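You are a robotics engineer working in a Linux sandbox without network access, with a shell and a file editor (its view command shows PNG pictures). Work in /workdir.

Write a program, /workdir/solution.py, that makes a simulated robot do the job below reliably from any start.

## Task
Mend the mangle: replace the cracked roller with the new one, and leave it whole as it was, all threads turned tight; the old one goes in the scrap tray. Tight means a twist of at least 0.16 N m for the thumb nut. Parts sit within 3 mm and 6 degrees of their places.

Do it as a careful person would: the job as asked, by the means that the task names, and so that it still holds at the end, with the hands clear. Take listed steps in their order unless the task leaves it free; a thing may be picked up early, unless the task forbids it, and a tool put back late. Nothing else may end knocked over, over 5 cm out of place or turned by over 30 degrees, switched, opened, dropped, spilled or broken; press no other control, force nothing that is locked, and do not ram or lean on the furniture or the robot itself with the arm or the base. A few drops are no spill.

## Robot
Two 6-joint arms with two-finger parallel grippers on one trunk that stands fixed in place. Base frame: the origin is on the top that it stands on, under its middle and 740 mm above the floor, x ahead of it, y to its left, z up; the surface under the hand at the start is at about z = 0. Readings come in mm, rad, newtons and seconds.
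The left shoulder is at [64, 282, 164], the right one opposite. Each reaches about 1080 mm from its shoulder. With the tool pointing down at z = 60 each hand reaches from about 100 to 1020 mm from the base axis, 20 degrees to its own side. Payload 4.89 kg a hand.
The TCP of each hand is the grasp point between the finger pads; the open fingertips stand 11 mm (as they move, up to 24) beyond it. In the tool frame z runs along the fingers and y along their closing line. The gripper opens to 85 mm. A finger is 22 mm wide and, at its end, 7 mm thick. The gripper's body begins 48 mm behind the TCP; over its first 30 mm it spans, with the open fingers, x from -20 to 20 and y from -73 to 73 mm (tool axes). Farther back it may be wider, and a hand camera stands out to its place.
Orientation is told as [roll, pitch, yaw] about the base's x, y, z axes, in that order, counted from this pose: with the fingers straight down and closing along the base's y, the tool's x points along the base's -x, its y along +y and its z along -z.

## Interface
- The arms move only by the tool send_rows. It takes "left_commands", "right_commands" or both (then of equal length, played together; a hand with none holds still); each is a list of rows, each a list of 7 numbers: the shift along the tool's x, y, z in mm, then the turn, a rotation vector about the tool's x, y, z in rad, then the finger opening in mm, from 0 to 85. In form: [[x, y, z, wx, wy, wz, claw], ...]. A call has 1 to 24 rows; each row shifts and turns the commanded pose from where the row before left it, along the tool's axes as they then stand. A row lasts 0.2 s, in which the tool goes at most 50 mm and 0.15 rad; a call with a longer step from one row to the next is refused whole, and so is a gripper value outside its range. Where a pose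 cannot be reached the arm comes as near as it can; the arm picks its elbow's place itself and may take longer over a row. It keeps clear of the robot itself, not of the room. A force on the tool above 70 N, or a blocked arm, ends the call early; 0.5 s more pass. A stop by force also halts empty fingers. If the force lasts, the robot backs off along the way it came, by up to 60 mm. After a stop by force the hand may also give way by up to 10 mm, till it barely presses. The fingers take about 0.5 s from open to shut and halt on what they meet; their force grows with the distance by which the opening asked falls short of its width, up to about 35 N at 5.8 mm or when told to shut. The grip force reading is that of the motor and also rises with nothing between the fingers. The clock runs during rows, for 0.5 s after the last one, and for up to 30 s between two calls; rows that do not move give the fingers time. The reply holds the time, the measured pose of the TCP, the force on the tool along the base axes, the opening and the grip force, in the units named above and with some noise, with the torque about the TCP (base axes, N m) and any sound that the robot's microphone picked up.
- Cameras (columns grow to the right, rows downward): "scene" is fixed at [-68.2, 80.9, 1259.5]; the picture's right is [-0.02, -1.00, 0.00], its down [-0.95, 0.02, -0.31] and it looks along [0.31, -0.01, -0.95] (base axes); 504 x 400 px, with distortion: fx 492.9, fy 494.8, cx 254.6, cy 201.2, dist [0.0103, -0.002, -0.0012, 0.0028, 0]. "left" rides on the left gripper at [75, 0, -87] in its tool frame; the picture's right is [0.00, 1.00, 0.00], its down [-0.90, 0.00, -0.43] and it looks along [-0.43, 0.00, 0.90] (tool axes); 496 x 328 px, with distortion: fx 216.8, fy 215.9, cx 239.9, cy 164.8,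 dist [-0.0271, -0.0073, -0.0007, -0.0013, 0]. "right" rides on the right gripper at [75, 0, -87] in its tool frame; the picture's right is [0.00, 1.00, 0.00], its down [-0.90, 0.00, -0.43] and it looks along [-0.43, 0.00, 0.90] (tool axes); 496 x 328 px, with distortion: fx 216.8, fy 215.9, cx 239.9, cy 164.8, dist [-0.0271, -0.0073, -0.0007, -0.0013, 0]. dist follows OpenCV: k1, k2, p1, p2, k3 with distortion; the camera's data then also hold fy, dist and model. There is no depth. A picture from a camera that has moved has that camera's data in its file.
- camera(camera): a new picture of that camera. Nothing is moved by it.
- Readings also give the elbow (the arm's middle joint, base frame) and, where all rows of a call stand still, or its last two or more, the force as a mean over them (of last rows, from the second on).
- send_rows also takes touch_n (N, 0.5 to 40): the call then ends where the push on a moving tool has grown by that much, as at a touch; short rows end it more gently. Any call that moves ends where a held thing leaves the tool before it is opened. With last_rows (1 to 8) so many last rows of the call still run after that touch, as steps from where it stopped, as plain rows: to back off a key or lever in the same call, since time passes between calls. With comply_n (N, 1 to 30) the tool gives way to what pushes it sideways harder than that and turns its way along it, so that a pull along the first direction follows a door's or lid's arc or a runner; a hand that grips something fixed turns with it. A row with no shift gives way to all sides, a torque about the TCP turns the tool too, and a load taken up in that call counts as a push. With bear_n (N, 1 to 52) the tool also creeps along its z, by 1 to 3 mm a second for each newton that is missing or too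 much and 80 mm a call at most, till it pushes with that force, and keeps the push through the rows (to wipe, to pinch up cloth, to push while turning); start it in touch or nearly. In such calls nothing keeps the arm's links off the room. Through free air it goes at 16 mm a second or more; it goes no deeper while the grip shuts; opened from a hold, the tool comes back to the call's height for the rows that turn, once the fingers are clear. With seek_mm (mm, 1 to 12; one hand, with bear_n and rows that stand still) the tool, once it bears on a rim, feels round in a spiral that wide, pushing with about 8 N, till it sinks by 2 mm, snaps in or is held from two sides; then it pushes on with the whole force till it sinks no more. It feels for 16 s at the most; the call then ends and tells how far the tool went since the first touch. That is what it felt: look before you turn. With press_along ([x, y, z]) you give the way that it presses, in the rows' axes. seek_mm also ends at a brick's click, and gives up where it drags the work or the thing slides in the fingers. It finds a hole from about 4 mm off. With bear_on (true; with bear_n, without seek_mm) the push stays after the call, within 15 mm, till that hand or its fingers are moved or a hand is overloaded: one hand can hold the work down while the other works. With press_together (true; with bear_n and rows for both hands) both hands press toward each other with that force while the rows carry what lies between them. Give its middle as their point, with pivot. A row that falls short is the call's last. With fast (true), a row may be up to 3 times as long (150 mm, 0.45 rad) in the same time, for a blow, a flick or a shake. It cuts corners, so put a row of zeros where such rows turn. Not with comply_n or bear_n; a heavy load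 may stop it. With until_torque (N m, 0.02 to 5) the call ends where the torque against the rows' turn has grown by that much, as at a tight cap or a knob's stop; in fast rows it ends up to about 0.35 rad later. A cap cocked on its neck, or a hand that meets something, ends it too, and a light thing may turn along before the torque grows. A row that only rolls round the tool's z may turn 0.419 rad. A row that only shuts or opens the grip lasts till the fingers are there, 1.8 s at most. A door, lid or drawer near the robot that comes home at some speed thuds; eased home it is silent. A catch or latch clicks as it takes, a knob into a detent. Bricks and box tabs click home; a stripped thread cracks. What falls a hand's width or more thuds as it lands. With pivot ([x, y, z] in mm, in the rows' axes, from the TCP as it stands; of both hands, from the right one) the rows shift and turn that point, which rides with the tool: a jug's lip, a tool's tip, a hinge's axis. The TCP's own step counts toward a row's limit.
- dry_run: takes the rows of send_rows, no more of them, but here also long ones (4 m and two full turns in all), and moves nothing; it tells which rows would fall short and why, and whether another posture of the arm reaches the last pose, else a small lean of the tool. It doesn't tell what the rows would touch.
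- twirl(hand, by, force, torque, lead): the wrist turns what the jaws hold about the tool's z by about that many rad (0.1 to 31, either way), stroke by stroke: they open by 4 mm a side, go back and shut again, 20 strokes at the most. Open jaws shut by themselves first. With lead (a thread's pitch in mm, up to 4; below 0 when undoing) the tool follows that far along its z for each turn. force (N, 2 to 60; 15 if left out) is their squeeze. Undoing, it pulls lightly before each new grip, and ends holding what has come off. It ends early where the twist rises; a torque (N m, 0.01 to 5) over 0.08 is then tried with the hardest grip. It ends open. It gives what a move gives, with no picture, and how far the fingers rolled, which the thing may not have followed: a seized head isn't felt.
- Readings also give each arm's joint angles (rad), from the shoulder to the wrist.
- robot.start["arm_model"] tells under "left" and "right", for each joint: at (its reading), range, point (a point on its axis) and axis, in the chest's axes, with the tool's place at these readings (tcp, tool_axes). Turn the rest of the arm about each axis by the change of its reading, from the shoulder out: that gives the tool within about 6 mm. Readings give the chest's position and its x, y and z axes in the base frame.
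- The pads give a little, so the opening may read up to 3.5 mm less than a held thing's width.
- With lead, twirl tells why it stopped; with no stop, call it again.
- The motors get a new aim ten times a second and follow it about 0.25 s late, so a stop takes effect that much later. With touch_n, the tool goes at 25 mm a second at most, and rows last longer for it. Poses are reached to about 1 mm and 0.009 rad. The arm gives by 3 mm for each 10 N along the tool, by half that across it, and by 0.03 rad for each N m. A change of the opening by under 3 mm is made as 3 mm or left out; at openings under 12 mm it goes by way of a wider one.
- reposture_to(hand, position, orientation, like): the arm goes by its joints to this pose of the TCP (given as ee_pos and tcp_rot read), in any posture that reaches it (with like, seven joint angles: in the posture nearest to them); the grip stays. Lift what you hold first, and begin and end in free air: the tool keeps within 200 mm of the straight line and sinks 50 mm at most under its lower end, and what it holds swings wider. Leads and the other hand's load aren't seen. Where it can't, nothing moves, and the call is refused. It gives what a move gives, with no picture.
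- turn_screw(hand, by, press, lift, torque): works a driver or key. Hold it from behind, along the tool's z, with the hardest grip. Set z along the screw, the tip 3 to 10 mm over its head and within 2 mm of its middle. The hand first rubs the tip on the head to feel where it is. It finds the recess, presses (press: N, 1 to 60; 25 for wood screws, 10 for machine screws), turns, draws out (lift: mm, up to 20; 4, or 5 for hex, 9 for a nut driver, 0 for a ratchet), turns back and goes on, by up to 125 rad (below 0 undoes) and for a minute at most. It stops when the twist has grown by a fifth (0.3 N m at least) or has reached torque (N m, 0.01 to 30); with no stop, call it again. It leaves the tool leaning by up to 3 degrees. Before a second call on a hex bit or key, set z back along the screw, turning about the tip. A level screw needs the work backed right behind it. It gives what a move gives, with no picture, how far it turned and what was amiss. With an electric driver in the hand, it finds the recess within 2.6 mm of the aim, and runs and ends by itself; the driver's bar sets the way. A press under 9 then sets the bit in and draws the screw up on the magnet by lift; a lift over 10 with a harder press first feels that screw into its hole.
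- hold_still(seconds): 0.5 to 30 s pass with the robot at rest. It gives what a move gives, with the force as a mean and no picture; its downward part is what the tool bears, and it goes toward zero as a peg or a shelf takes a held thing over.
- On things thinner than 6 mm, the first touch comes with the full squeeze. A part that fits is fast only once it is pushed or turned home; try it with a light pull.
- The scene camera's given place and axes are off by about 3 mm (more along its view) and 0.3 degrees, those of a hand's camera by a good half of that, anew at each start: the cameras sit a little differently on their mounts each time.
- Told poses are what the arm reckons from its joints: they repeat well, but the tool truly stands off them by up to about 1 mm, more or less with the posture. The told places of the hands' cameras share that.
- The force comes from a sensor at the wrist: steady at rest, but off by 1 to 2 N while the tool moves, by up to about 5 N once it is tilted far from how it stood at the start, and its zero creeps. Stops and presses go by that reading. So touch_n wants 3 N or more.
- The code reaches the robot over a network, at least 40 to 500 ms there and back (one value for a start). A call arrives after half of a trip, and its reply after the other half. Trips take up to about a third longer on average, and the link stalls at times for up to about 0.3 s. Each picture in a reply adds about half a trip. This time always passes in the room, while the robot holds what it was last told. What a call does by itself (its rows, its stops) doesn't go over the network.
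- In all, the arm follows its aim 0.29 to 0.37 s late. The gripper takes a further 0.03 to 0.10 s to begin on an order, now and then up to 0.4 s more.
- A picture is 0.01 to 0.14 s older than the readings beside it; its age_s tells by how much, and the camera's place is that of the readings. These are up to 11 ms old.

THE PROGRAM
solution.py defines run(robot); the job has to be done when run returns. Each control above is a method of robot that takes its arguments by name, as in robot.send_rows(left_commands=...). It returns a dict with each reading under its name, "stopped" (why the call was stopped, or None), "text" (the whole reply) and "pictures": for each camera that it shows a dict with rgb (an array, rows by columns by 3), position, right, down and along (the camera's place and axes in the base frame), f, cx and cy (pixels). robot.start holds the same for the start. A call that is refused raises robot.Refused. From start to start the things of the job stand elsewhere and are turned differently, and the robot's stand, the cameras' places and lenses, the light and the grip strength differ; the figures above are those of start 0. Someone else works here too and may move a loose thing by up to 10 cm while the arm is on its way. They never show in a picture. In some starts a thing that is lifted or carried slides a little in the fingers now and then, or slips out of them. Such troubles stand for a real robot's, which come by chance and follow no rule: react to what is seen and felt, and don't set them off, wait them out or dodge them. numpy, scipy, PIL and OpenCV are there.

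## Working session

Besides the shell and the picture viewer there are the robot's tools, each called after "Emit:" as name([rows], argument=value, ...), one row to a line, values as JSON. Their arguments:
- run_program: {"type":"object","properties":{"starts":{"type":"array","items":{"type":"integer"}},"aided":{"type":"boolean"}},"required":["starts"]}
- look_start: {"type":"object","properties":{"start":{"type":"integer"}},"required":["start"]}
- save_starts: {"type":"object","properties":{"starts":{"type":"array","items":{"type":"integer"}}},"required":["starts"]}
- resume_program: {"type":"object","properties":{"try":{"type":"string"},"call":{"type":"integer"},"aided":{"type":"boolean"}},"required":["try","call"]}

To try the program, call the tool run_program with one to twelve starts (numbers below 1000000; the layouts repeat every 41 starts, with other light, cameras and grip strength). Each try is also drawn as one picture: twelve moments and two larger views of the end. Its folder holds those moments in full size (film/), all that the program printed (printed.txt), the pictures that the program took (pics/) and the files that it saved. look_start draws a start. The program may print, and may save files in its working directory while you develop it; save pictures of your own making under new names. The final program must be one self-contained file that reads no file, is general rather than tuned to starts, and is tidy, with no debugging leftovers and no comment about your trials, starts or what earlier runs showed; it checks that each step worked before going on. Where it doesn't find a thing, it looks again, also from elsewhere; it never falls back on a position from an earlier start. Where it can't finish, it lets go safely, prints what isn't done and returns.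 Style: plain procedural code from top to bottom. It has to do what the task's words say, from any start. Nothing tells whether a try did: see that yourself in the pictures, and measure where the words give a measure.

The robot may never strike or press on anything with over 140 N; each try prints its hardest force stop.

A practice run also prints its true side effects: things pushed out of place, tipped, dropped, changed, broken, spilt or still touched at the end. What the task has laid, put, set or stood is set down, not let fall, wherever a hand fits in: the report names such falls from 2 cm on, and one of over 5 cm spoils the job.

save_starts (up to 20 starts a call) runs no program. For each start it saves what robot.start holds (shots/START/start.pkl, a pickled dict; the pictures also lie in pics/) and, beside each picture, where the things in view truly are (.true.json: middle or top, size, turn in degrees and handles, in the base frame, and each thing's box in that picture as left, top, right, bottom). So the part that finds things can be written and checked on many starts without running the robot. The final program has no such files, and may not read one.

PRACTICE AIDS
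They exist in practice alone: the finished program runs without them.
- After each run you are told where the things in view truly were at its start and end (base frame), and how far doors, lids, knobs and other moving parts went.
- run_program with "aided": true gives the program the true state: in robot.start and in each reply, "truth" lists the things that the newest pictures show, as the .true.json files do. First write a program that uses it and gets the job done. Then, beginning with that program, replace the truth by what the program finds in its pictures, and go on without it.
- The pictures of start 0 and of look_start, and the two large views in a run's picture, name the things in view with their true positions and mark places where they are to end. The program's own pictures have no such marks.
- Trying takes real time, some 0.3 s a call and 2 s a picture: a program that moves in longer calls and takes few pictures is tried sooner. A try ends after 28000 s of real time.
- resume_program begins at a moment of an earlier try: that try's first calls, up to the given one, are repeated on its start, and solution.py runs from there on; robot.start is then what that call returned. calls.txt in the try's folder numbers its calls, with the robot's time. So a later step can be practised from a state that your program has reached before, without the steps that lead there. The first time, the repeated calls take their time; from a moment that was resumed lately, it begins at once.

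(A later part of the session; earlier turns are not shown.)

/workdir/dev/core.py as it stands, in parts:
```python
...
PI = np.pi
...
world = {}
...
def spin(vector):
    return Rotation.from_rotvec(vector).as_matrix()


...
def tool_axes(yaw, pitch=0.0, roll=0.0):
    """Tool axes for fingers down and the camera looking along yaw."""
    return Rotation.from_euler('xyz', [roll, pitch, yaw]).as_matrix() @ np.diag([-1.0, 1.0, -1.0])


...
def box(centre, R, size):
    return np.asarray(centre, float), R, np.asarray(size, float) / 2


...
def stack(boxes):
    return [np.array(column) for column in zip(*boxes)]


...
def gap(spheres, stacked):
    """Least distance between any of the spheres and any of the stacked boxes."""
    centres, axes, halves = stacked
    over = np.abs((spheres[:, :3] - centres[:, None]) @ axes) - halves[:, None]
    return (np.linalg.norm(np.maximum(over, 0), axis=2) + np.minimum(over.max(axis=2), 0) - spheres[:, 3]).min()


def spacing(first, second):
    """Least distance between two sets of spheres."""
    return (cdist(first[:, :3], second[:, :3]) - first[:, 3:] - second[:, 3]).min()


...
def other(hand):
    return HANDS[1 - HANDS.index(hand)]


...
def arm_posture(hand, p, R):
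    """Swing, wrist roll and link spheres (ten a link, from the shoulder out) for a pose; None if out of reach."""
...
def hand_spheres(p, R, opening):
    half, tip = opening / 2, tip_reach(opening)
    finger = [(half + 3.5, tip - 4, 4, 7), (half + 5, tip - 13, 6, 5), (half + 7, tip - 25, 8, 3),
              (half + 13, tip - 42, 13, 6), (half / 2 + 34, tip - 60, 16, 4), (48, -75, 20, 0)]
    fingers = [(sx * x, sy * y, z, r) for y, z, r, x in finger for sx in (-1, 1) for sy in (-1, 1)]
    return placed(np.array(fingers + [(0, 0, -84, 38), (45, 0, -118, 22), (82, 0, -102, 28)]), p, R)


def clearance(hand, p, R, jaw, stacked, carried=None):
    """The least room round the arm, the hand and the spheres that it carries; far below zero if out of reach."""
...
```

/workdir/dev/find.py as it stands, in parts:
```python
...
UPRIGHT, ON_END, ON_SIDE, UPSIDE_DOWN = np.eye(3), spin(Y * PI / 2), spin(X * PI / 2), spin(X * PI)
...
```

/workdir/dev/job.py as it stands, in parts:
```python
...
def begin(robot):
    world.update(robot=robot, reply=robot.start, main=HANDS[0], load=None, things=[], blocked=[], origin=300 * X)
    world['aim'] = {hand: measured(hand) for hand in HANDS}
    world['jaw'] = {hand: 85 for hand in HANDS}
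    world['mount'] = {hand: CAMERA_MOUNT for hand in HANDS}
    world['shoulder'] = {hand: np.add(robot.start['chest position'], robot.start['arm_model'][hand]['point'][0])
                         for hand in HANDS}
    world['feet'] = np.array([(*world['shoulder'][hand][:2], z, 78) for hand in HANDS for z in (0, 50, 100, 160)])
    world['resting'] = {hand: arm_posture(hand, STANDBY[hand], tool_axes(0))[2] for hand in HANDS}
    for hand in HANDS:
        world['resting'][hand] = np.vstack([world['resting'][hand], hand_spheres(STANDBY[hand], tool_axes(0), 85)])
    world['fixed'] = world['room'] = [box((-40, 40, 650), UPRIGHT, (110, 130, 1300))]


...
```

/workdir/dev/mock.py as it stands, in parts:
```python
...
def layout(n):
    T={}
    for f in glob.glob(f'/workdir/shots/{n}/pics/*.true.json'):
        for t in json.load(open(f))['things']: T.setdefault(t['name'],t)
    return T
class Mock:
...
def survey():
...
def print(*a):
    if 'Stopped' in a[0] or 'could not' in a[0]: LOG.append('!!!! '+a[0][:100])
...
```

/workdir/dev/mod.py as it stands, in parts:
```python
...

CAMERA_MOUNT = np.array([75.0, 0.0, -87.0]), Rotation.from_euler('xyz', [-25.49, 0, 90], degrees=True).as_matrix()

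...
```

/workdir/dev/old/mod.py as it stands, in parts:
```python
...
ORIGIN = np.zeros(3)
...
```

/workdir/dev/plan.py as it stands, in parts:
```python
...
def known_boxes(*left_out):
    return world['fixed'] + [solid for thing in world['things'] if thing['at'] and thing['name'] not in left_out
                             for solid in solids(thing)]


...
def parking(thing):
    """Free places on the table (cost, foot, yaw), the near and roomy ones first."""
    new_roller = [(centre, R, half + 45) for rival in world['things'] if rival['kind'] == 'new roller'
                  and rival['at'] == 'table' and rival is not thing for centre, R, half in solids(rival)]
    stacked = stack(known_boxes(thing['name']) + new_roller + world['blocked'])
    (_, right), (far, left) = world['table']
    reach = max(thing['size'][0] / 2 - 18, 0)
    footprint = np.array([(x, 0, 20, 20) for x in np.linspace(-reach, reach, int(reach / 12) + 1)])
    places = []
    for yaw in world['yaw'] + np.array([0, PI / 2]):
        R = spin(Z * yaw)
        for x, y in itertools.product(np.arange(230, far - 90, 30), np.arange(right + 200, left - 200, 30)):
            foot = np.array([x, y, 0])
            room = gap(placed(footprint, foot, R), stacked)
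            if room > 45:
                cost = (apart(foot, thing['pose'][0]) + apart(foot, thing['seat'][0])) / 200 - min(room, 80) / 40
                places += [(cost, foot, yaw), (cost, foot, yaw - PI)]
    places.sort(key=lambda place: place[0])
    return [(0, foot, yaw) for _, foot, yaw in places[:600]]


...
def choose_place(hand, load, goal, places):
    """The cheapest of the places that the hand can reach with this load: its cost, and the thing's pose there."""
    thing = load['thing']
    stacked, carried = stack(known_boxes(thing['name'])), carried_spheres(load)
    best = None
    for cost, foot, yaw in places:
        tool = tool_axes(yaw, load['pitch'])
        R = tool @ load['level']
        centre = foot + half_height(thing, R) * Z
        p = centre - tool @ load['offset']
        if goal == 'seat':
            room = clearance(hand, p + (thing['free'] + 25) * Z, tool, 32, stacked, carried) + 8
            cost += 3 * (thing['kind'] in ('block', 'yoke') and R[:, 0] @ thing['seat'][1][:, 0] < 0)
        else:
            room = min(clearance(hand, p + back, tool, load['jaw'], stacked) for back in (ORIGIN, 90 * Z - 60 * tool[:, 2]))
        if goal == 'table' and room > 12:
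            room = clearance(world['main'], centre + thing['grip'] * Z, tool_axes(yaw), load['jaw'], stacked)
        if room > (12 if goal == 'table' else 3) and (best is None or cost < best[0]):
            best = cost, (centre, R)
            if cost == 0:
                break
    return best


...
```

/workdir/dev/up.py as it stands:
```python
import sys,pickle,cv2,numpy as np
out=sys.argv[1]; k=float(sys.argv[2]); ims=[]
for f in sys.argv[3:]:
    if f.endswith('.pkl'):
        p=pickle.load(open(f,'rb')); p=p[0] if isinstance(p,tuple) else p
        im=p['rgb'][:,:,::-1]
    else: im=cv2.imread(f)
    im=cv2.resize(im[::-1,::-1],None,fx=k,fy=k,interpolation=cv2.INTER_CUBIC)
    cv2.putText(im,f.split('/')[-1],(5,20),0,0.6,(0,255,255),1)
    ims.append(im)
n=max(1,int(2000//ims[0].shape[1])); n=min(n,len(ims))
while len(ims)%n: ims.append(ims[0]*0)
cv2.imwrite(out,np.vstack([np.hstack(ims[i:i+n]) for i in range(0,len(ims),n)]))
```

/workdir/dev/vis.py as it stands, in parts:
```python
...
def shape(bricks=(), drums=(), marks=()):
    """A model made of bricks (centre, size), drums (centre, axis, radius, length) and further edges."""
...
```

```bash
cd /workdir/dev
cat > t14.py <<'E'
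import mock
from mock import *
import builtins; pr=builtins.print
names=['sh','up','elb','fore','w1','w2','w3']+['hand']*4
def why(hand,p,R,jaw=46):
    ap=arm_posture(hand,np.array(p,float),R)
    if ap is None: pr(hand,p,'unreachable'); return
    arm=ap[2]; tool=hand_spheres(np.array(p,float),R,jaw); a=np.vstack([arm,tool]); b=world['resting'][other(hand)]
    d=cdist(a[:,:3],b[:,:3])-a[:,3:]-b[:,3]; i,j=np.unravel_index(d.argmin(),d.shape)
    B=known_boxes(); G=np.array([[gap(s[None],stack([x])) for x in B] for s in a]); k,l=np.unravel_index(G.argmin(),G.shape)
    pr(hand,p,'roll',round(ap[1],2),'other',round(d.min()),names[i//10],names[j//10],'| box',round(G.min()),names[k//10],a[k],B[l][0],'| self',round(spacing(a[40:],np.vstack([arm[:20],world['feet']]))))
def load(n):
    mock.T=layout(n); mock.LOG=[]; mock.PARK=[]; m=Mock(n); begin(m); return mock.survey()
if __name__=='__main__':
  load(33)
  for p in ([248,387,260],[248,387,300],[248,387,350],[248,113,260]): why('right',p,tool_axes(0)); why('left',p,tool_axes(0))
  load(32)
  for p in ([198,337,260],[198,337,330],[198,63,260]): why('right',p,tool_axes(0)); why('left',p,tool_axes(0))
  load(1)
  for p in ([348,-235,205],[348,-235,300],[348,-235,400]): why('left',p,tool_axes(PI/2))
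E
python3 t14.py; cd /workdir; python3 dev/up.py dev/v.png 1.3 runs/015_start33/film/*0[2-4]*.png shots/32/pics/000_scene.png shots/33/pics/000_scene.png shots/1/pics/000_scene.png 2>&1 | tail -1; ls runs/015_start33/film
```

```text
right [248, 387, 260] roll 1.18 other 83 hand up | box -19 elb [ 48. -55. 428.  64.] [-40.  40. 650.] | self 117
left [248, 387, 260] roll 0.61 other 307 elb up | box -20 elb [-139.  100.  411.   64.] [-40.  40. 650.] | self 69
right [248, 387, 300] unreachable
left [248, 387, 300] roll 0.61 other 308 elb up | box -27 elb [-132.  105.  422.   64.] [-40.  40. 650.] | self 95
right [248, 387, 350] unreachable
left [248, 387, 350] roll 0.61 other 306 elb elb | box -36 elb [-122.  112.  438.   64.] [-40.  40. 650.] | self 134
right [248, 113, 260] roll 0.99 other 130 hand up | box 11 hand [255.  86. 243.   4.] [248. 113. 227.] | self 254
left [248, 113, 260] roll -0.64 other 324 hand sh | box 11 hand [255.  86. 243.   4.] [248. 113. 227.] | self 241
right [198, 337, 260] roll 1.22 other 13 hand up | box 11 hand [205. 310. 243.   4.] [198. 337. 227.] | self 83
left [198, 337, 260] unreachable
right [198, 337, 330] roll 1.22 other 21 hand up | box 21 elb [  15. -110.  488.   64.] [-40.  40. 650.] | self 127
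left [198, 337, 330] unreachable
right [198, 63, 260] roll 1.02 other 152 hand up | box 11 hand [205.  36. 243.   4.] [198.  63. 227.] | self 272
left [198, 63, 260] roll -0.84 other 261 hand sh | box 11 hand [205.  36. 243.   4.] [198.  63. 227.] | self 252
left [348, -235, 205] roll -2.54 other 139 w2 hand | box 3 elb [ 61. 154. 528.  64.] [-40.  40. 650.] | self 220
left [348, -235, 300] roll -2.54 other 46 w2 hand | box 6 elb [ 56. 161. 533.  64.] [-40.  40. 650.] | self 257
left [348, -235, 400] roll -2.54 other -23 w2 hand | box 2 elb [ 67. 146. 522.  64.] [-40.  40. 650.] | self 296
ValueError: all the input array dimensions except for the concatenation axis must match exactly, but along dimension 1, the array at index 0 has size 1664 and the array at index 1 has size 1487
00_0s.png
01_20s.png
02_44s.png
03_70s.png
04_96s.png
05_116s.png
06_144s.png
07_169s.png
08_200s.png
09_241s.png
10_286s.png
11_308s.png
```

```bash
cd /workdir; python3 - <<'E'
import cv2,numpy as np,pickle
fs=['runs/015_start33/film/03_70s.png','runs/015_start33/film/05_116s.png','runs/015_start33/film/06_144s.png']+[f'shots/{n}/pics/000_scene.png' for n in (32,33,1,37,5,20)]
ims=[cv2.resize(cv2.imread(f),(600,420)) for f in fs]
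cv2.imwrite('dev/v.png',np.vstack([np.hstack(ims[i:i+3]) for i in (0,3,6)]))
for n in (0,32,33,1,37,5,20): 
    s=pickle.load(open(f'shots/{n}/start.pkl','rb')); print(n,s['pictures']['scene']['position'],s['arm_model']['left']['point'][0],s['arm_model']['right']['point'][0],s['chest position'])
E
```

```text
0 [ -68.2   80.9 1259.5] [60.0, 420.0, 0.0] [60.0, -420.0, 0.0] [0.1, -0.0, 164.0]
32 [-139.5  831.   927.9] [60.0, 420.0, 0.0] [60.0, -420.0, 0.0] [-0.0, 0.2, 164.0]
33 [-151.6 -230.4 1037.3] [60.0, 420.0, 0.0] [60.0, -420.0, 0.0] [0.0, -0.1, 163.9]
1 [-215.7 -847.8  815.8] [60.0, 420.0, 0.0] [60.0, -420.0, 0.0] [0.4, 0.1, 164.1]
37 [-181.2  854.4  986.4] [60.0, 420.0, 0.0] [60.0, -420.0, 0.0] [-0.1, 0.1, 164.1]
5 [-181.6  818.1  858.5] [60.0, 420.0, 0.0] [60.0, -420.0, 0.0] [0.1, 0.1, 163.9]
20 [-354.3 -650.9 1315.2] [60.0, 420.0, 0.0] [60.0, -420.0, 0.0] [-0.1, 0.0, 164.1]
```

View /workdir/dev/v.png

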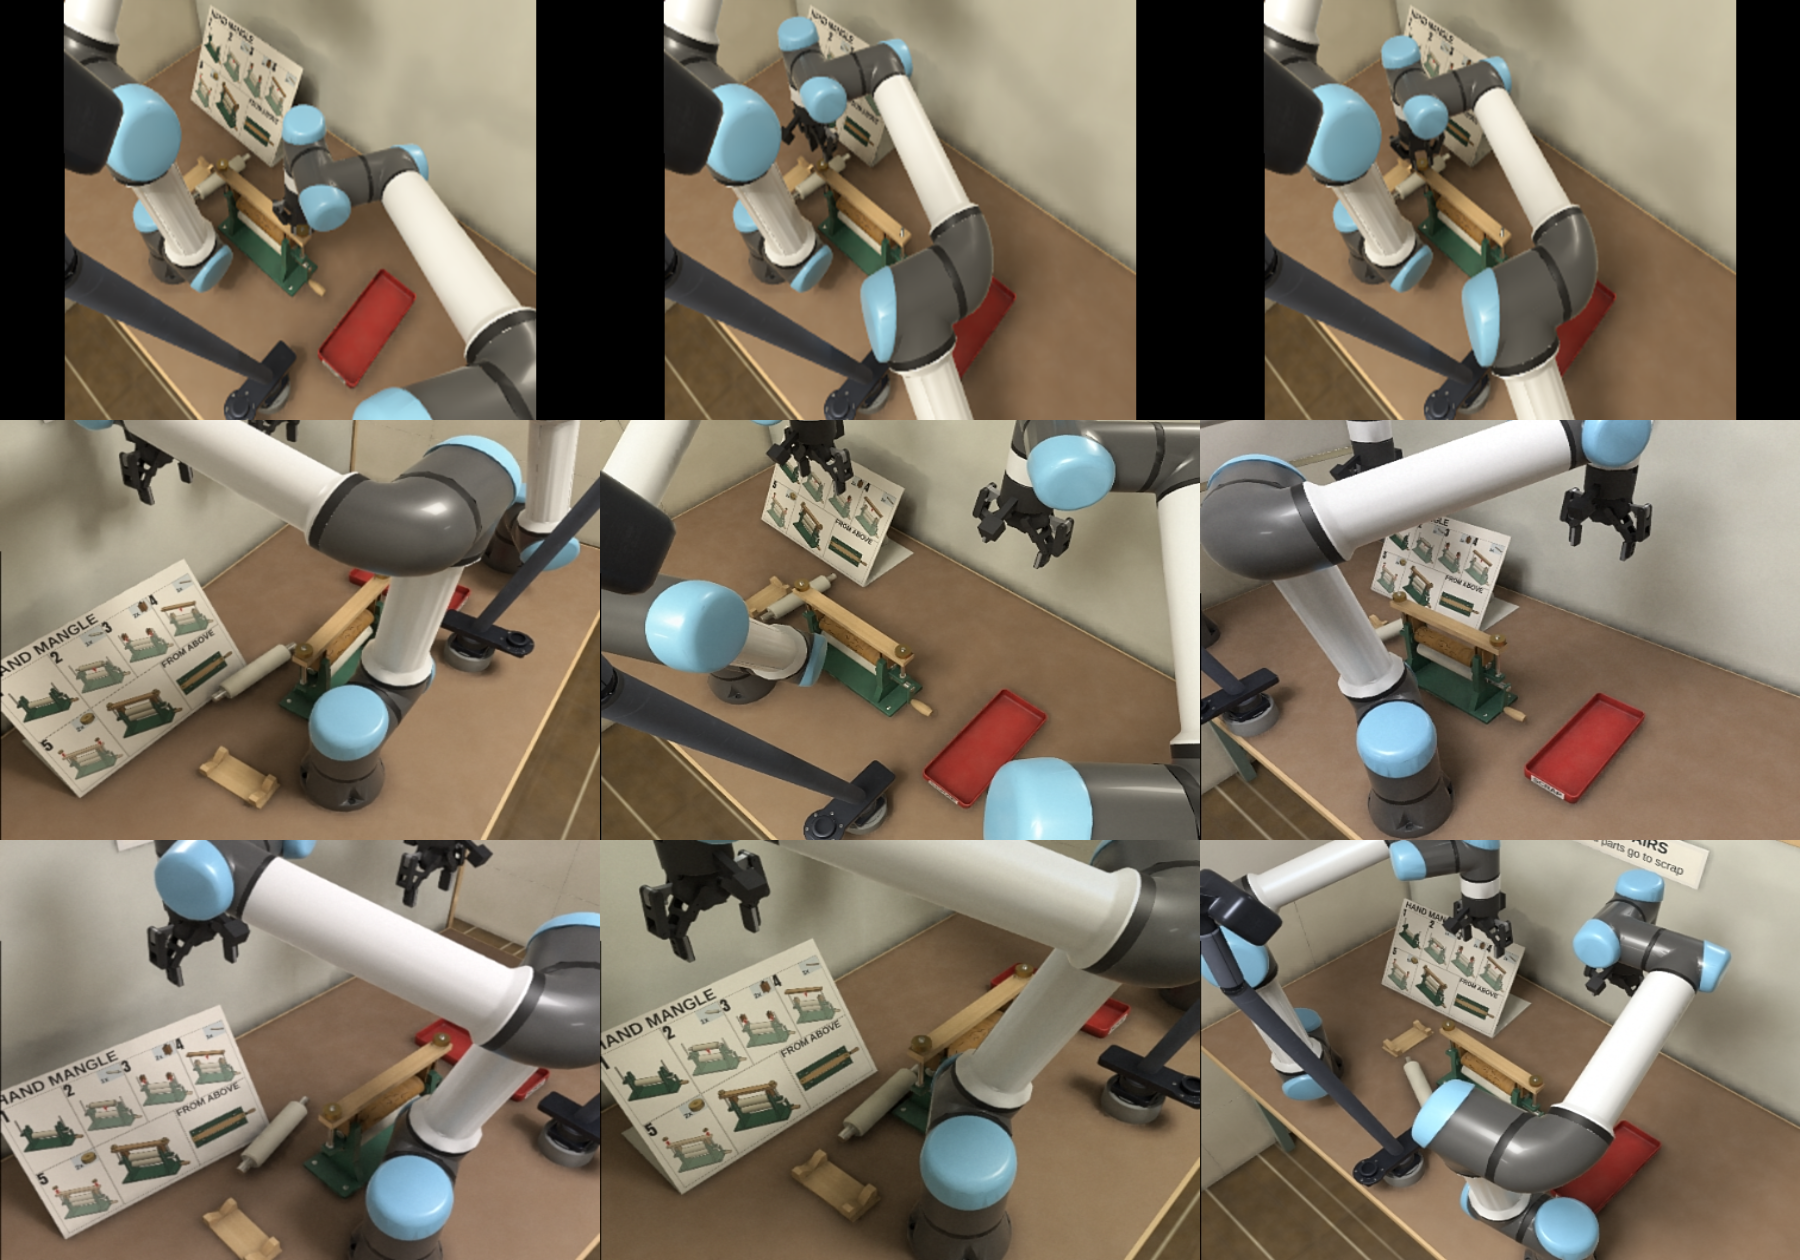

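```bash
cd /workdir; python3 - <<'E'
import cv2,numpy as np,pickle
np.set_printoptions(suppress=True,precision=0)
L={33:[(255,365),(10,270)],32:[(497,212),(595,67)],20:[(185,325),(15,105)]}
planes=[];rays=[]
for n,pts in L.items():
    p=pickle.load(open(f'shots/{n}/start.pkl','rb'))['pictures']['scene']; H,W=p['rgb'].shape[:2]
    d=[np.array(p['right'])*(x*W/600-p['cx'])/p['f']+np.array(p['down'])*(y*H/420-p['cy'])/p['fy']+np.array(p['along']) for x,y in pts]
    nn=np.cross(*d); nn/=np.linalg.norm(nn); planes.append((nn,nn@p['position'])); rays.append((np.array(p['position']),d[0]/np.linalg.norm(d[0])))
A=np.array([a for a,b in planes]); b=np.array([b for a,b in planes])
for z in (100,300,500,700,900): r=np.linalg.lstsq(A[:,:2],b-A[:,2]*z,rcond=None); print(z,r[0],np.sqrt(r[1]))
M=sum(np.eye(3)-np.outer(d,d) for o,d in rays); print('foot',np.linalg.solve(M,sum((np.eye(3)-np.outer(d,d))@o for o,d in rays)))
ims=[]
for n in (33,32,20,0,1,37):
    p=pickle.load(open(f'shots/{n}/start.pkl','rb'))['pictures']['scene']; im=cv2.resize(p['rgb'][:,:,::-1],None,fx=1.3,fy=1.3)
    def pr(q):
        l=np.array(q,float)-p['position']; z=l@p['along']; return tuple((1.3*np.array([l@p['right']/z*p['f']+p['cx'],l@p['down']/z*p['fy']+p['cy']])).astype(int).tolist())
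    for z,c,r in [(z,(0,0),25) for z in (100,300,500,700)]+[(0,(0,0),60)]:
        cv2.polylines(im,[np.array([pr((c[0]+r*np.cos(a),c[1]+r*np.sin(a),z)) for a in np.linspace(0,6.3,20)])],True,(0,255,0),1)
    ims.append(cv2.resize(im,(640,480)))
cv2.imwrite('dev/v.png',np.vstack([np.hstack(ims[:3]),np.hstack(ims[3:])]))
E
```

```text
100 [-23. 107.] [15.]
300 [-57.  64.] [3.]
500 [-91.  20.] [9.]
700 [-124.  -23.] [21.]
900 [-158.  -66.] [32.]
foot [-24.  -1. 116.]
```

View /workdir/dev/v.png

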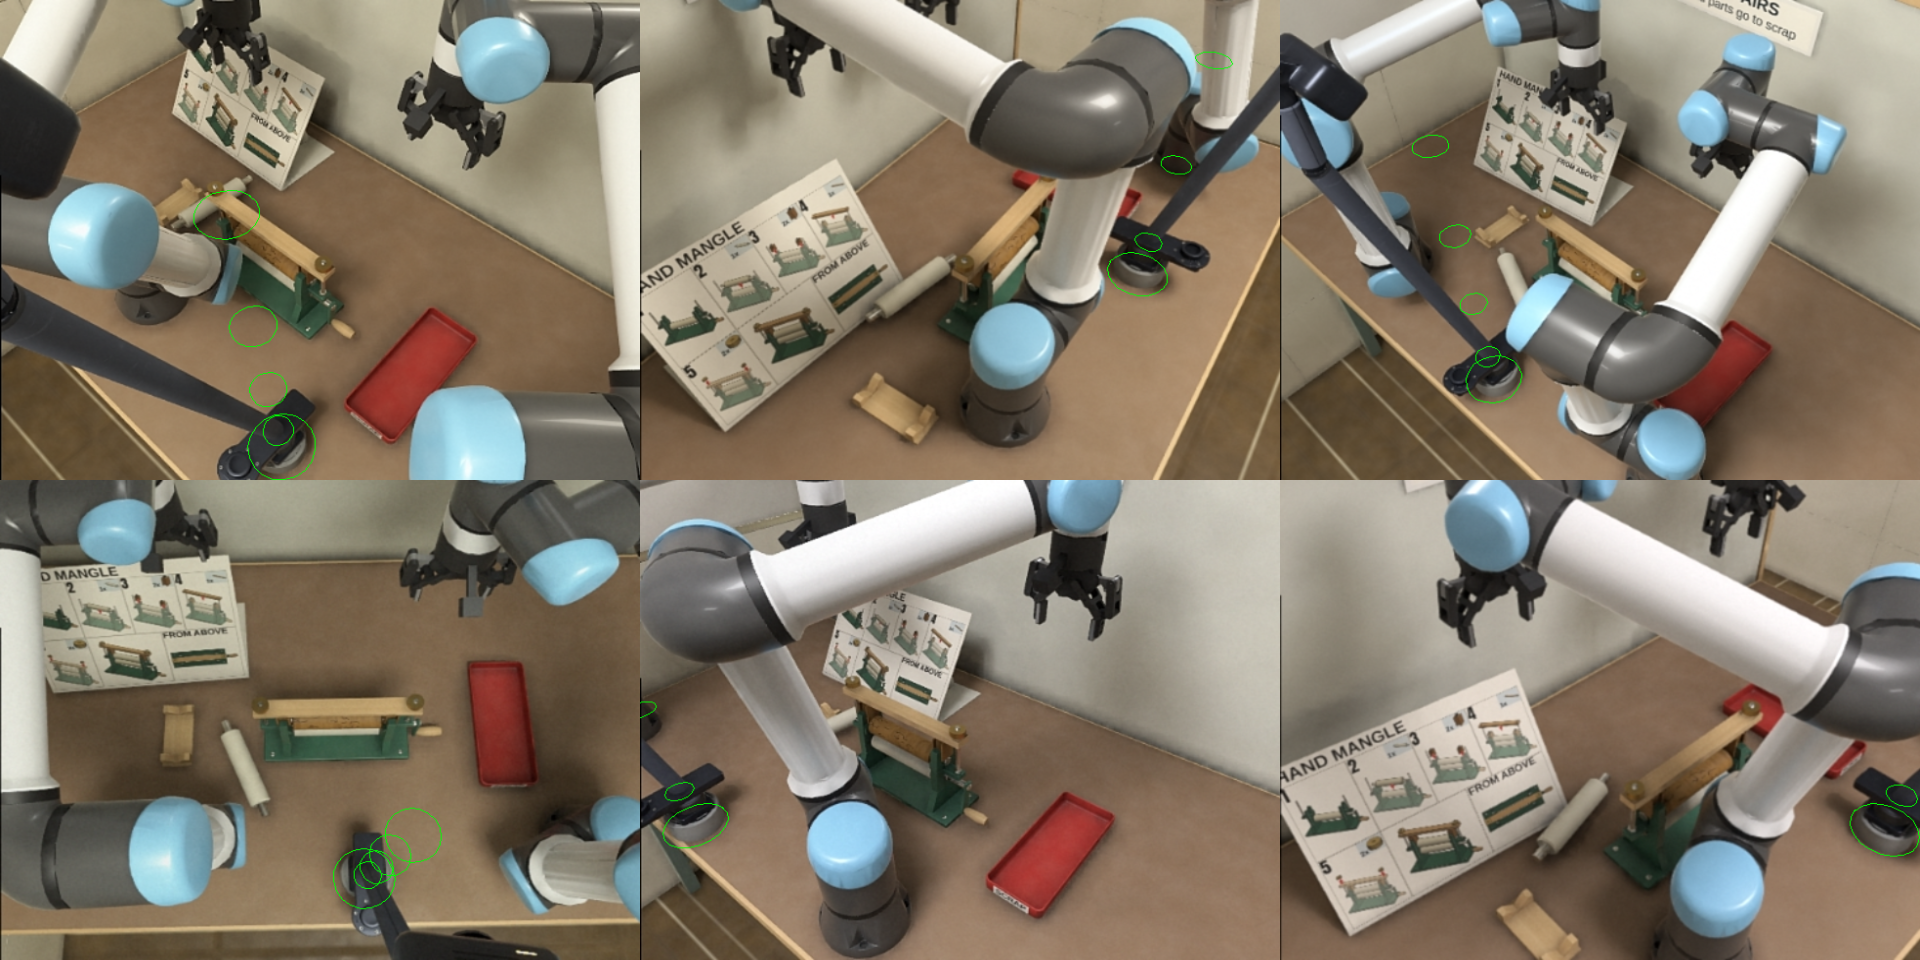

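```bash
cd /workdir; python3 - <<'E'
import cv2,numpy as np,pickle
np.set_printoptions(suppress=True,precision=0)
L={33:[(255,365),(10,270)],32:[(497,212),(595,67),(450,198),(530,228)],20:[(185,325),(15,105)]}
for n,pts in L.items():
    p=pickle.load(open(f'shots/{n}/start.pkl','rb'))['pictures']['scene']; H,W=p['rgb'].shape[:2]
    for x,y in pts:
        d=np.array(p['right'])*(x*W/600-p['cx'])/p['f']+np.array(p['down'])*(y*H/420-p['cy'])/p['fy']+np.array(p['along']); o=np.array(p['position'])
        print(n,o-d*o[1]/d[1])
E
```

```text
33 [ -5.   0. 186.]
33 [-154.    0.  757.]
32 [-37.   0. 122.]
32 [-84.   0. 501.]
32 [ 61.   0. 110.]
32 [-107.    0.  113.]
20 [-32.   0.  78.]
20 [-153.    0.  839.]
```

```bash
cd /workdir/dev
python3 - <<'E'
s=open('job.py').read()
s=s.replace("""    world['fixed'] = world['room'] = [box((-40, 40, 650), UPRIGHT, (110, 130, 1300))]""","""    world['fixed'] = world['room'] = [box(*solid) for solid in MAST]""")
open('job.py','w').write(s)
s=open('mod.py').read()
s=s.replace("CAMERA_MOUNT =","# The robot's own mast and its foot, and the place of a camera on its hand.\nMAST = [((-15, 0, 60), np.eye(3), (230, 120, 120)), ((-108, 0, 560), spin(-0.18 * Y), (60, 60, 920))]\nCAMERA_MOUNT =")
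open('mod.py','w').write(s)
s=open('plan.py').read()
s=s.replace("""            room = min(clearance(hand, p + back, tool, load['jaw'], stacked) for back in (ORIGIN, 90 * Z - 60 * tool[:, 2]))
""","""            room = min(clearance(hand, p + back, tool, load['jaw'], stacked)
                       for back in (ORIGIN, -45 * tool[:, 2], 110 * Z, 180 * Z, 250 * Z))
""")
s=s.replace("min(room, 80) / 40","min(room, 65) / 30")
open('plan.py','w').write(s)
E
export OMP_NUM_THREADS=1; (python3 mock.py $(seq 0 2 40) > m_a.txt 2>&1 &  python3 mock.py $(seq 1 2 39) > m_b.txt 2>&1; wait); cat m_a.txt m_b.txt | sort -n | sed 's/new roller>seat//; s/  */ /g; s/\. / /g; s/\.\]/]/g'
```

```text
0 o [298 50] right 88/88 [ r e[ 0 0 -157] off[0 0 8] j58 way[ 0 0 45] 0.0s] park n[ 112 -205]| n[142 95]| y[232 -85]- b[142 -85]| b[142 5]| rows 1261 6s
1 o [ 348 -250] right 88/-100 [ l e[11 0 -9] off[-15 -0 8] j58 way[ 0 0 45] 0.1s] park n[ 152 -205]| n[-118 155]| y[ 272 -145]- b[152 -85]| b[122 95]| rows 1197 5s
2 o [348 0] right 88/88 [ l e[ 0 0 -7] off[0 0 8] j58 way[ 0 0 45] 0.0s] park n[-118 -205]| n[152 5]| y[ 272 -115]- b[ 152 -115]| b[ 92 -205]| rows 1170 5s
3 o [298 0] right 88/88 [ l e[ 0 0 17] off[15 0 8] j58 way[ 0 0 45] 0.1s] park n[ 112 -205]| n[142 65]| y[232 -55]- b[142 -85]| b[352 65]| rows 1276 6s
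4 o [248 150] right 29/88 [ r e[-11 0 -60] off[-15 0 8] j58 way[ 28 -28 45] 0.1s] park n[ 132 -175]| n[192 -55]| y[312 -85]- b[ 222 -145]| b[ 222 -235]| rows 1156 6s
5 o [248 150] right 29/88 [ r e[23 0 96] off[ 0 -2 12] j58 way[ 0 0 45] 0.1s] park n[ 132 -175]| n[132 -85]| y[ 252 -175]- b[ 342 -115]| b[342 -25]| rows 1158 6s
6 o [348 50] right 82/88 [ l e[ 0 0 32] off[-15 0 8] j58 way[ 0 0 45] 0.4s] park n[-118 -205]| n[122 185]| y[152 -55]- b[ 272 -115]| b[272 5]| rows 1165 6s
7 o [348 50] right 82/88 [ r e[-23 0 -82] off[ 0 2 12] j58 way[ 0 0 45] 0.1s] park n[-118 -205]| n[ 152 -175]| y[ 272 -205]- b[-118 185]| b[362 -55]- rows 1215 7s
8 o [298 0] right 88/88 (route r [298 100 228]>[650 155 92] 3 0.5s) [ l e[0 0 6] off[0 0 8] j58 way[ 0 0 45] 0.0s] (route r [650 155 95]>[298 100 238] 3 0.5s) park n[ 112 -205]| n[142 65]| y[262 -25]- b[142 -85]| b[352 155]| rows 1293 7s
9 o [298 50] right 88/88 (route r [298 150 228]>[380 265 92] 3 0.3s) [ r e[-23 0 87] off[-15 2 12] j58 way[ 0 0 45] 0.1s] (route r [380 265 95]>[298 150 238] 3 0.3s) park n[ 112 -205]| n[142 125]| y[232 -85]- b[ 142 -115]| b[ 82 215]| rows 1206 6s
10 o [298 -50] right 88/88 [cracked roller>tray none 0.0s] [cracked roller>tray r e[ 0 -20 90] off[-0 0 8] j58 way[ 0 0 45] 0.1s] [ l e[23 0 6] off[ 0 -2 12] j58 way[ 0 0 45] 0.4s] park n[ 112 -205]- n[142 125]| y[232 -85]- b[ 142 -115]| b[142 35]| o[352 5]- rows 1429 7s
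11 o [348 50] right 82/88 [ r e[23 0 9] off[-15 -2 12] j58 way[ 0 0 45] 0.6s] park n[-118 -205]| n[152 125]| y[242 -85]- b[ 122 -205]| b[122 35]| rows 1155 6s
12 o [348 -50] right 88/82 (route r [ 368 -395 200]>[370 371 200] 3 0.3s) [ r e[0 0 2] off[0 0 8] j58 way[-40 0 45] 0.1s] (route r [330 371 74]>[348 -50 205] 3 0.5s) park n[ 122 -205]| n[-118 215]| y[152 35]- b[-118 -175]| b[ 2 215]- rows 1169 6s
13 o [348 50] right 82/88 [ r e[ 23 0 -13] off[-0 -2 12] j58 way[ 0 0 45] 0.0s] park n[-118 -205]| n[152 95]| y[242 -85]- b[ 122 -205]| b[-118 155]- rows 1159 5s
14 o [298 -50] right 88/88 (route r [298 50 228]>[260 375 92] None 0.5s) [cracked roller>tray none 0.0s] [cracked roller>tray r e[ 0 -20 180] off[0 0 8] j58 way[ 0 0 45] 0.1s] [ r e[ 0 0 -175] off[0 0 8] j58 way[ 0 0 45] 0.0s] park n[ 112 -205]- n[142 -55]| y[ 262 -205]- b[ 352 -115]| b[ 352 -205]| o[ 22 -505]| rows 1358 7s
15 o [298 0] right 88/88 [ r e[ 0 0 53] off[-15 -0 8] j58 way[ 0 0 45] 0.0s] park n[ 112 -205]| n[142 125]| y[232 -85]- b[142 -85]| b[112 215]| rows 1255 6s
16 o [348 50] right 82/88 (route r [348 50 267]>[230 265 66] None 0.4s) [ r e[ 0 0 -74] off[0 0 8] j58 way[ 0 0 45] 0.0s] park n[-118 -205]| n[152 -55]| y[ 272 -175]- b[ 122 -205]| b[362 35]| rows 1132 6s
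17 o [298 0] right 88/88 [ r e[ 0 0 -11] off[-15 0 8] j58 way[ 0 0 45] 0.4s] park n[ 112 -205]| n[142 35]| y[232 -85]- b[ 142 -115]| b[352 35]| rows 1225 6s
18 o [ 348 -250] right 88/-100 [ r e[ 0 0 -163] off[15 -0 8] j58 way[ 0 0 45] 0.0s] park n[ 152 -205]| n[152 125]| y[272 5]- b[152 -85]| b[152 35]| rows 1171 5s
19 o [348 50] right 82/88 [ l e[-11 0 -4] off[0 0 8] j58 way[ 0 0 45] 0.2s] park n[-118 -205]| n[152 35]| y[ 242 -145]- b[ 122 -205]| b[152 -55]| rows 1180 6s
20 o [298 0] right 88/88 [ r e[ 0 0 66] off[0 0 8] j58 way[ 0 0 45] 0.0s] park n[ 112 -205]| n[142 125]| y[232 -85]- b[ 142 -115]| b[ 82 215]| rows 1255 6s
21 o [348 50] right 82/88 [ l e[0 0 9] off[0 0 8] j58 way[ 0 0 45] 0.0s] park n[-118 -205]| n[152 65]| y[ 242 -115]- b[ 122 -205]| b[152 -25]| rows 1174 5s
22 o [348 50] right 82/88 [ r e[ 0 0 -6] off[0 0 8] j58 way[ 0 0 45] 0.0s] park n[-118 -205]| n[152 95]| y[242 -85]- b[ 122 -205]| b[122 5]| rows 1161 5s
23 o [348 50] right 82/88 [ l e[-11 0 -25] off[0 0 8] j58 way[ 0 0 45] 0.2s] park n[-118 -205]| n[152 5]| y[272 5]- b[ 152 -115]| b[ 92 -205]| rows 1176 5s
24 o [348 50] right 82/88 [ l e[0 0 7] off[0 0 8] j58 way[ 0 0 45] 0.0s] park n[-118 -205]| n[152 95]| y[242 -85]- b[ 122 -205]| b[122 5]| rows 1211 5s
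25 o [298 50] right 88/88 (route r [ 318 -295 200]>[331 373 200] 3 0.3s) [ r e[ 0 0 35] off[-15 -0 8] j58 way[ 0 0 45] 0.3s] park n[ 112 -205]| n[142 125]| y[232 -85]- b[ 142 -115]| b[142 35]| rows 1249 6s
26 o [348 50] right 82/88 [ l e[ 0 0 -14] off[0 0 8] j58 way[ 0 0 45] 0.0s] park n[-118 -205]| n[152 65]| y[272 -55]- b[ 152 -115]| b[-118 155]- rows 1184 5s
27 o [348 50] right 82/88 [ r e[ 0 0 28] off[0 0 8] j58 way[ 0 0 45] 0.2s] park n[-118 -205]| n[152 95]| y[242 -85]- b[ 122 -205]| b[-118 155]- rows 1150 5s
28 o [348 50] right 82/88 [ r e[ 0 0 15] off[0 0 8] j58 way[ 0 0 45] 0.0s] park n[-118 -205]| n[152 -25]| y[ 242 -145]- b[ 122 -205]| b[ 152 -115]| rows 1130 5s
29 o [298 -50] right 88/88 [cracked roller>tray none 0.0s] [cracked roller>tray r e[ 0 20 -0] off[-0 -0 8] j58 way[ 0 0 45] 0.1s] (route r [503 165 72]>[ 321 -395 73] 3 0.3s) [ r e[0 0 5] off[0 0 8] j58 way[ 0 0 45] 0.0s] (route r [335 369 74]>[298 -50 205] 3 0.5s) park n[ 112 -205]- n[142 125]| y[232 -85]- b[ 142 -115]| b[ -8 215]- o[202 215]| rows 1375 7s
30 o [348 -50] right 88/82 [ none 0.1s] [new roller>table r e[ 0 0 -81] off[55 -0 8] j58 way[ 0 0 45] 0.6s] [new roller>seat r e[ 0 0 90] off[0 0 8] j58 way[ 0 0 45] 0.0s] park n[ 122 -205]| n[-118 215]| y[ 242 -205]- b[ 122 -115]| b[ 2 215]- n[152 125]- rows 1325 7s
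31 o [248 150] right 29/88 [ r e[ 0 0 89] off[0 0 8] j58 way[ 0 0 45] 0.0s] park n[ 102 -205]| n[ 222 -235]| y[ 342 -355]- b[ 12 215]- b[ 252 -325]| rows 1218 6s
32 o [198 200] right -2/-100 (route r [320 -5 70]>[198 337 260] None 0.4s) !!!! Stopped: the left nut cannot be reached Not done: the left nut (unscrewed), the left nut (table), t park n[ 122 -205]| rows 111 1s
33 o [248 250] right 33/5 [left nut>table none 0.0s] [left nut>table none 0.0s] !!!! Stopped: the left nut lies where it cannot be taken Not done: the left nut (table), the yoke (table park n[ 132 -175]| rows 131 1s
34 o [298 0] right 88/88 [ l e[0 0 6] off[0 0 8] j58 way[ 0 0 45] 0.2s] park n[ 112 -205]| n[142 -25]| y[ 262 -175]- b[ 142 -115]| b[352 -25]| rows 1280 7s
35 o [298 -50] right 88/88 [cracked roller>tray none 0.0s] [cracked roller>tray r e[ 0 -20 90] off[0 0 8] j58 way[ 0 0 45] 0.1s] [ r e[ 0 0 179] off[0 0 8] j58 way[ 0 0 45] 0.0s] park n[ 112 -205]- n[142 95]| y[-68 215]| b[142 -85]| b[142 5]| o[232 -85]- rows 1431 7s
36 o [298 0] right 88/88 [ l e[0 0 9] off[0 0 8] j58 way[ 0 0 45] 0.0s] park n[ 112 -205]| n[142 95]| y[232 -85]- b[142 -85]| b[142 5]| rows 1301 6s
37 o [248 250] right 33/6 [left nut>table none 0.0s] [left nut>table none 0.0s] !!!! Stopped: the left nut lies where it cannot be taken Not done: the left nut (table), the yoke (table park n[ 132 -175]| rows 131 1s
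38 o [ 348 -250] right 88/-100 [ l e[11 0 12] off[-0 -0 8] j58 way[ 0 0 45] 0.3s] park n[ 152 -205]| n[152 95]| y[ 242 -115]- b[ 122 -115]| b[122 5]- rows 1286 6s
39 o [298 0] right 88/88 [ r e[-11 0 9] off[-15 0 8] j58 way[ 0 40 45] 0.1s] [new roller>seat r e[ 23 0 -171] off[15 -2 12] j58 way[ 0 40 45] 0.5s] [new roller>seat r e[ 34 0 -171] off[15 -5 16] j58 way[ 0 40 45] 0.7s] [new roller>seat r e[-11 0 9] off[-15 0 8] j58 way[ 0 40 45] 0.7s] [new roller>seat r e[ 23 0 -171] off[15 -2 12] j58 way[ 0 40 45] 0.9s] [new roller>seat r e[ 34 0 -171] off[15 -5 16] j58 way[ 0 40 45] 0.9s] [new roller>seat r e[-11 0 9] off[-15 0 8] j58 way[ 0 40 45] 0.8s] [new roller>seat r e[ 23 0 -171] off[15 -2 12] j58 way[ 0 40 45] 0.9s] [new roller>seat r e[ 34 0 -171] off[15 -5 16] j58 way[ 0 40 45] 0.9s] [new roller>seat r e[-11 0 9] off[-15 0 8] j58 way[ 0 40 45] 0.8s] park n[ 112 -205]| n[142 -55]| y[ 262 -175]- b[ 352 -115]| b[ 352 -205]| rows 2064 16s
40 o [348 50] right 82/88 [ r e[ 23 0 174] off[-0 -2 12] j58 way[-40 0 45] 0.1s] (route r [301 262 78]>[347 50 209] None 0.3s) (route r [301 262 78]>[290 267 73] None 0.4s) [new roller>seat r e[ 0 0 90] off[0 0 8] j58 way[ 0 0 45] 0.0s] park n[-118 -205]| n[152 35]| y[242 -55]- b[ 122 -205]| b[152 -55]| n[362 -25]- rows 1235 7s
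```

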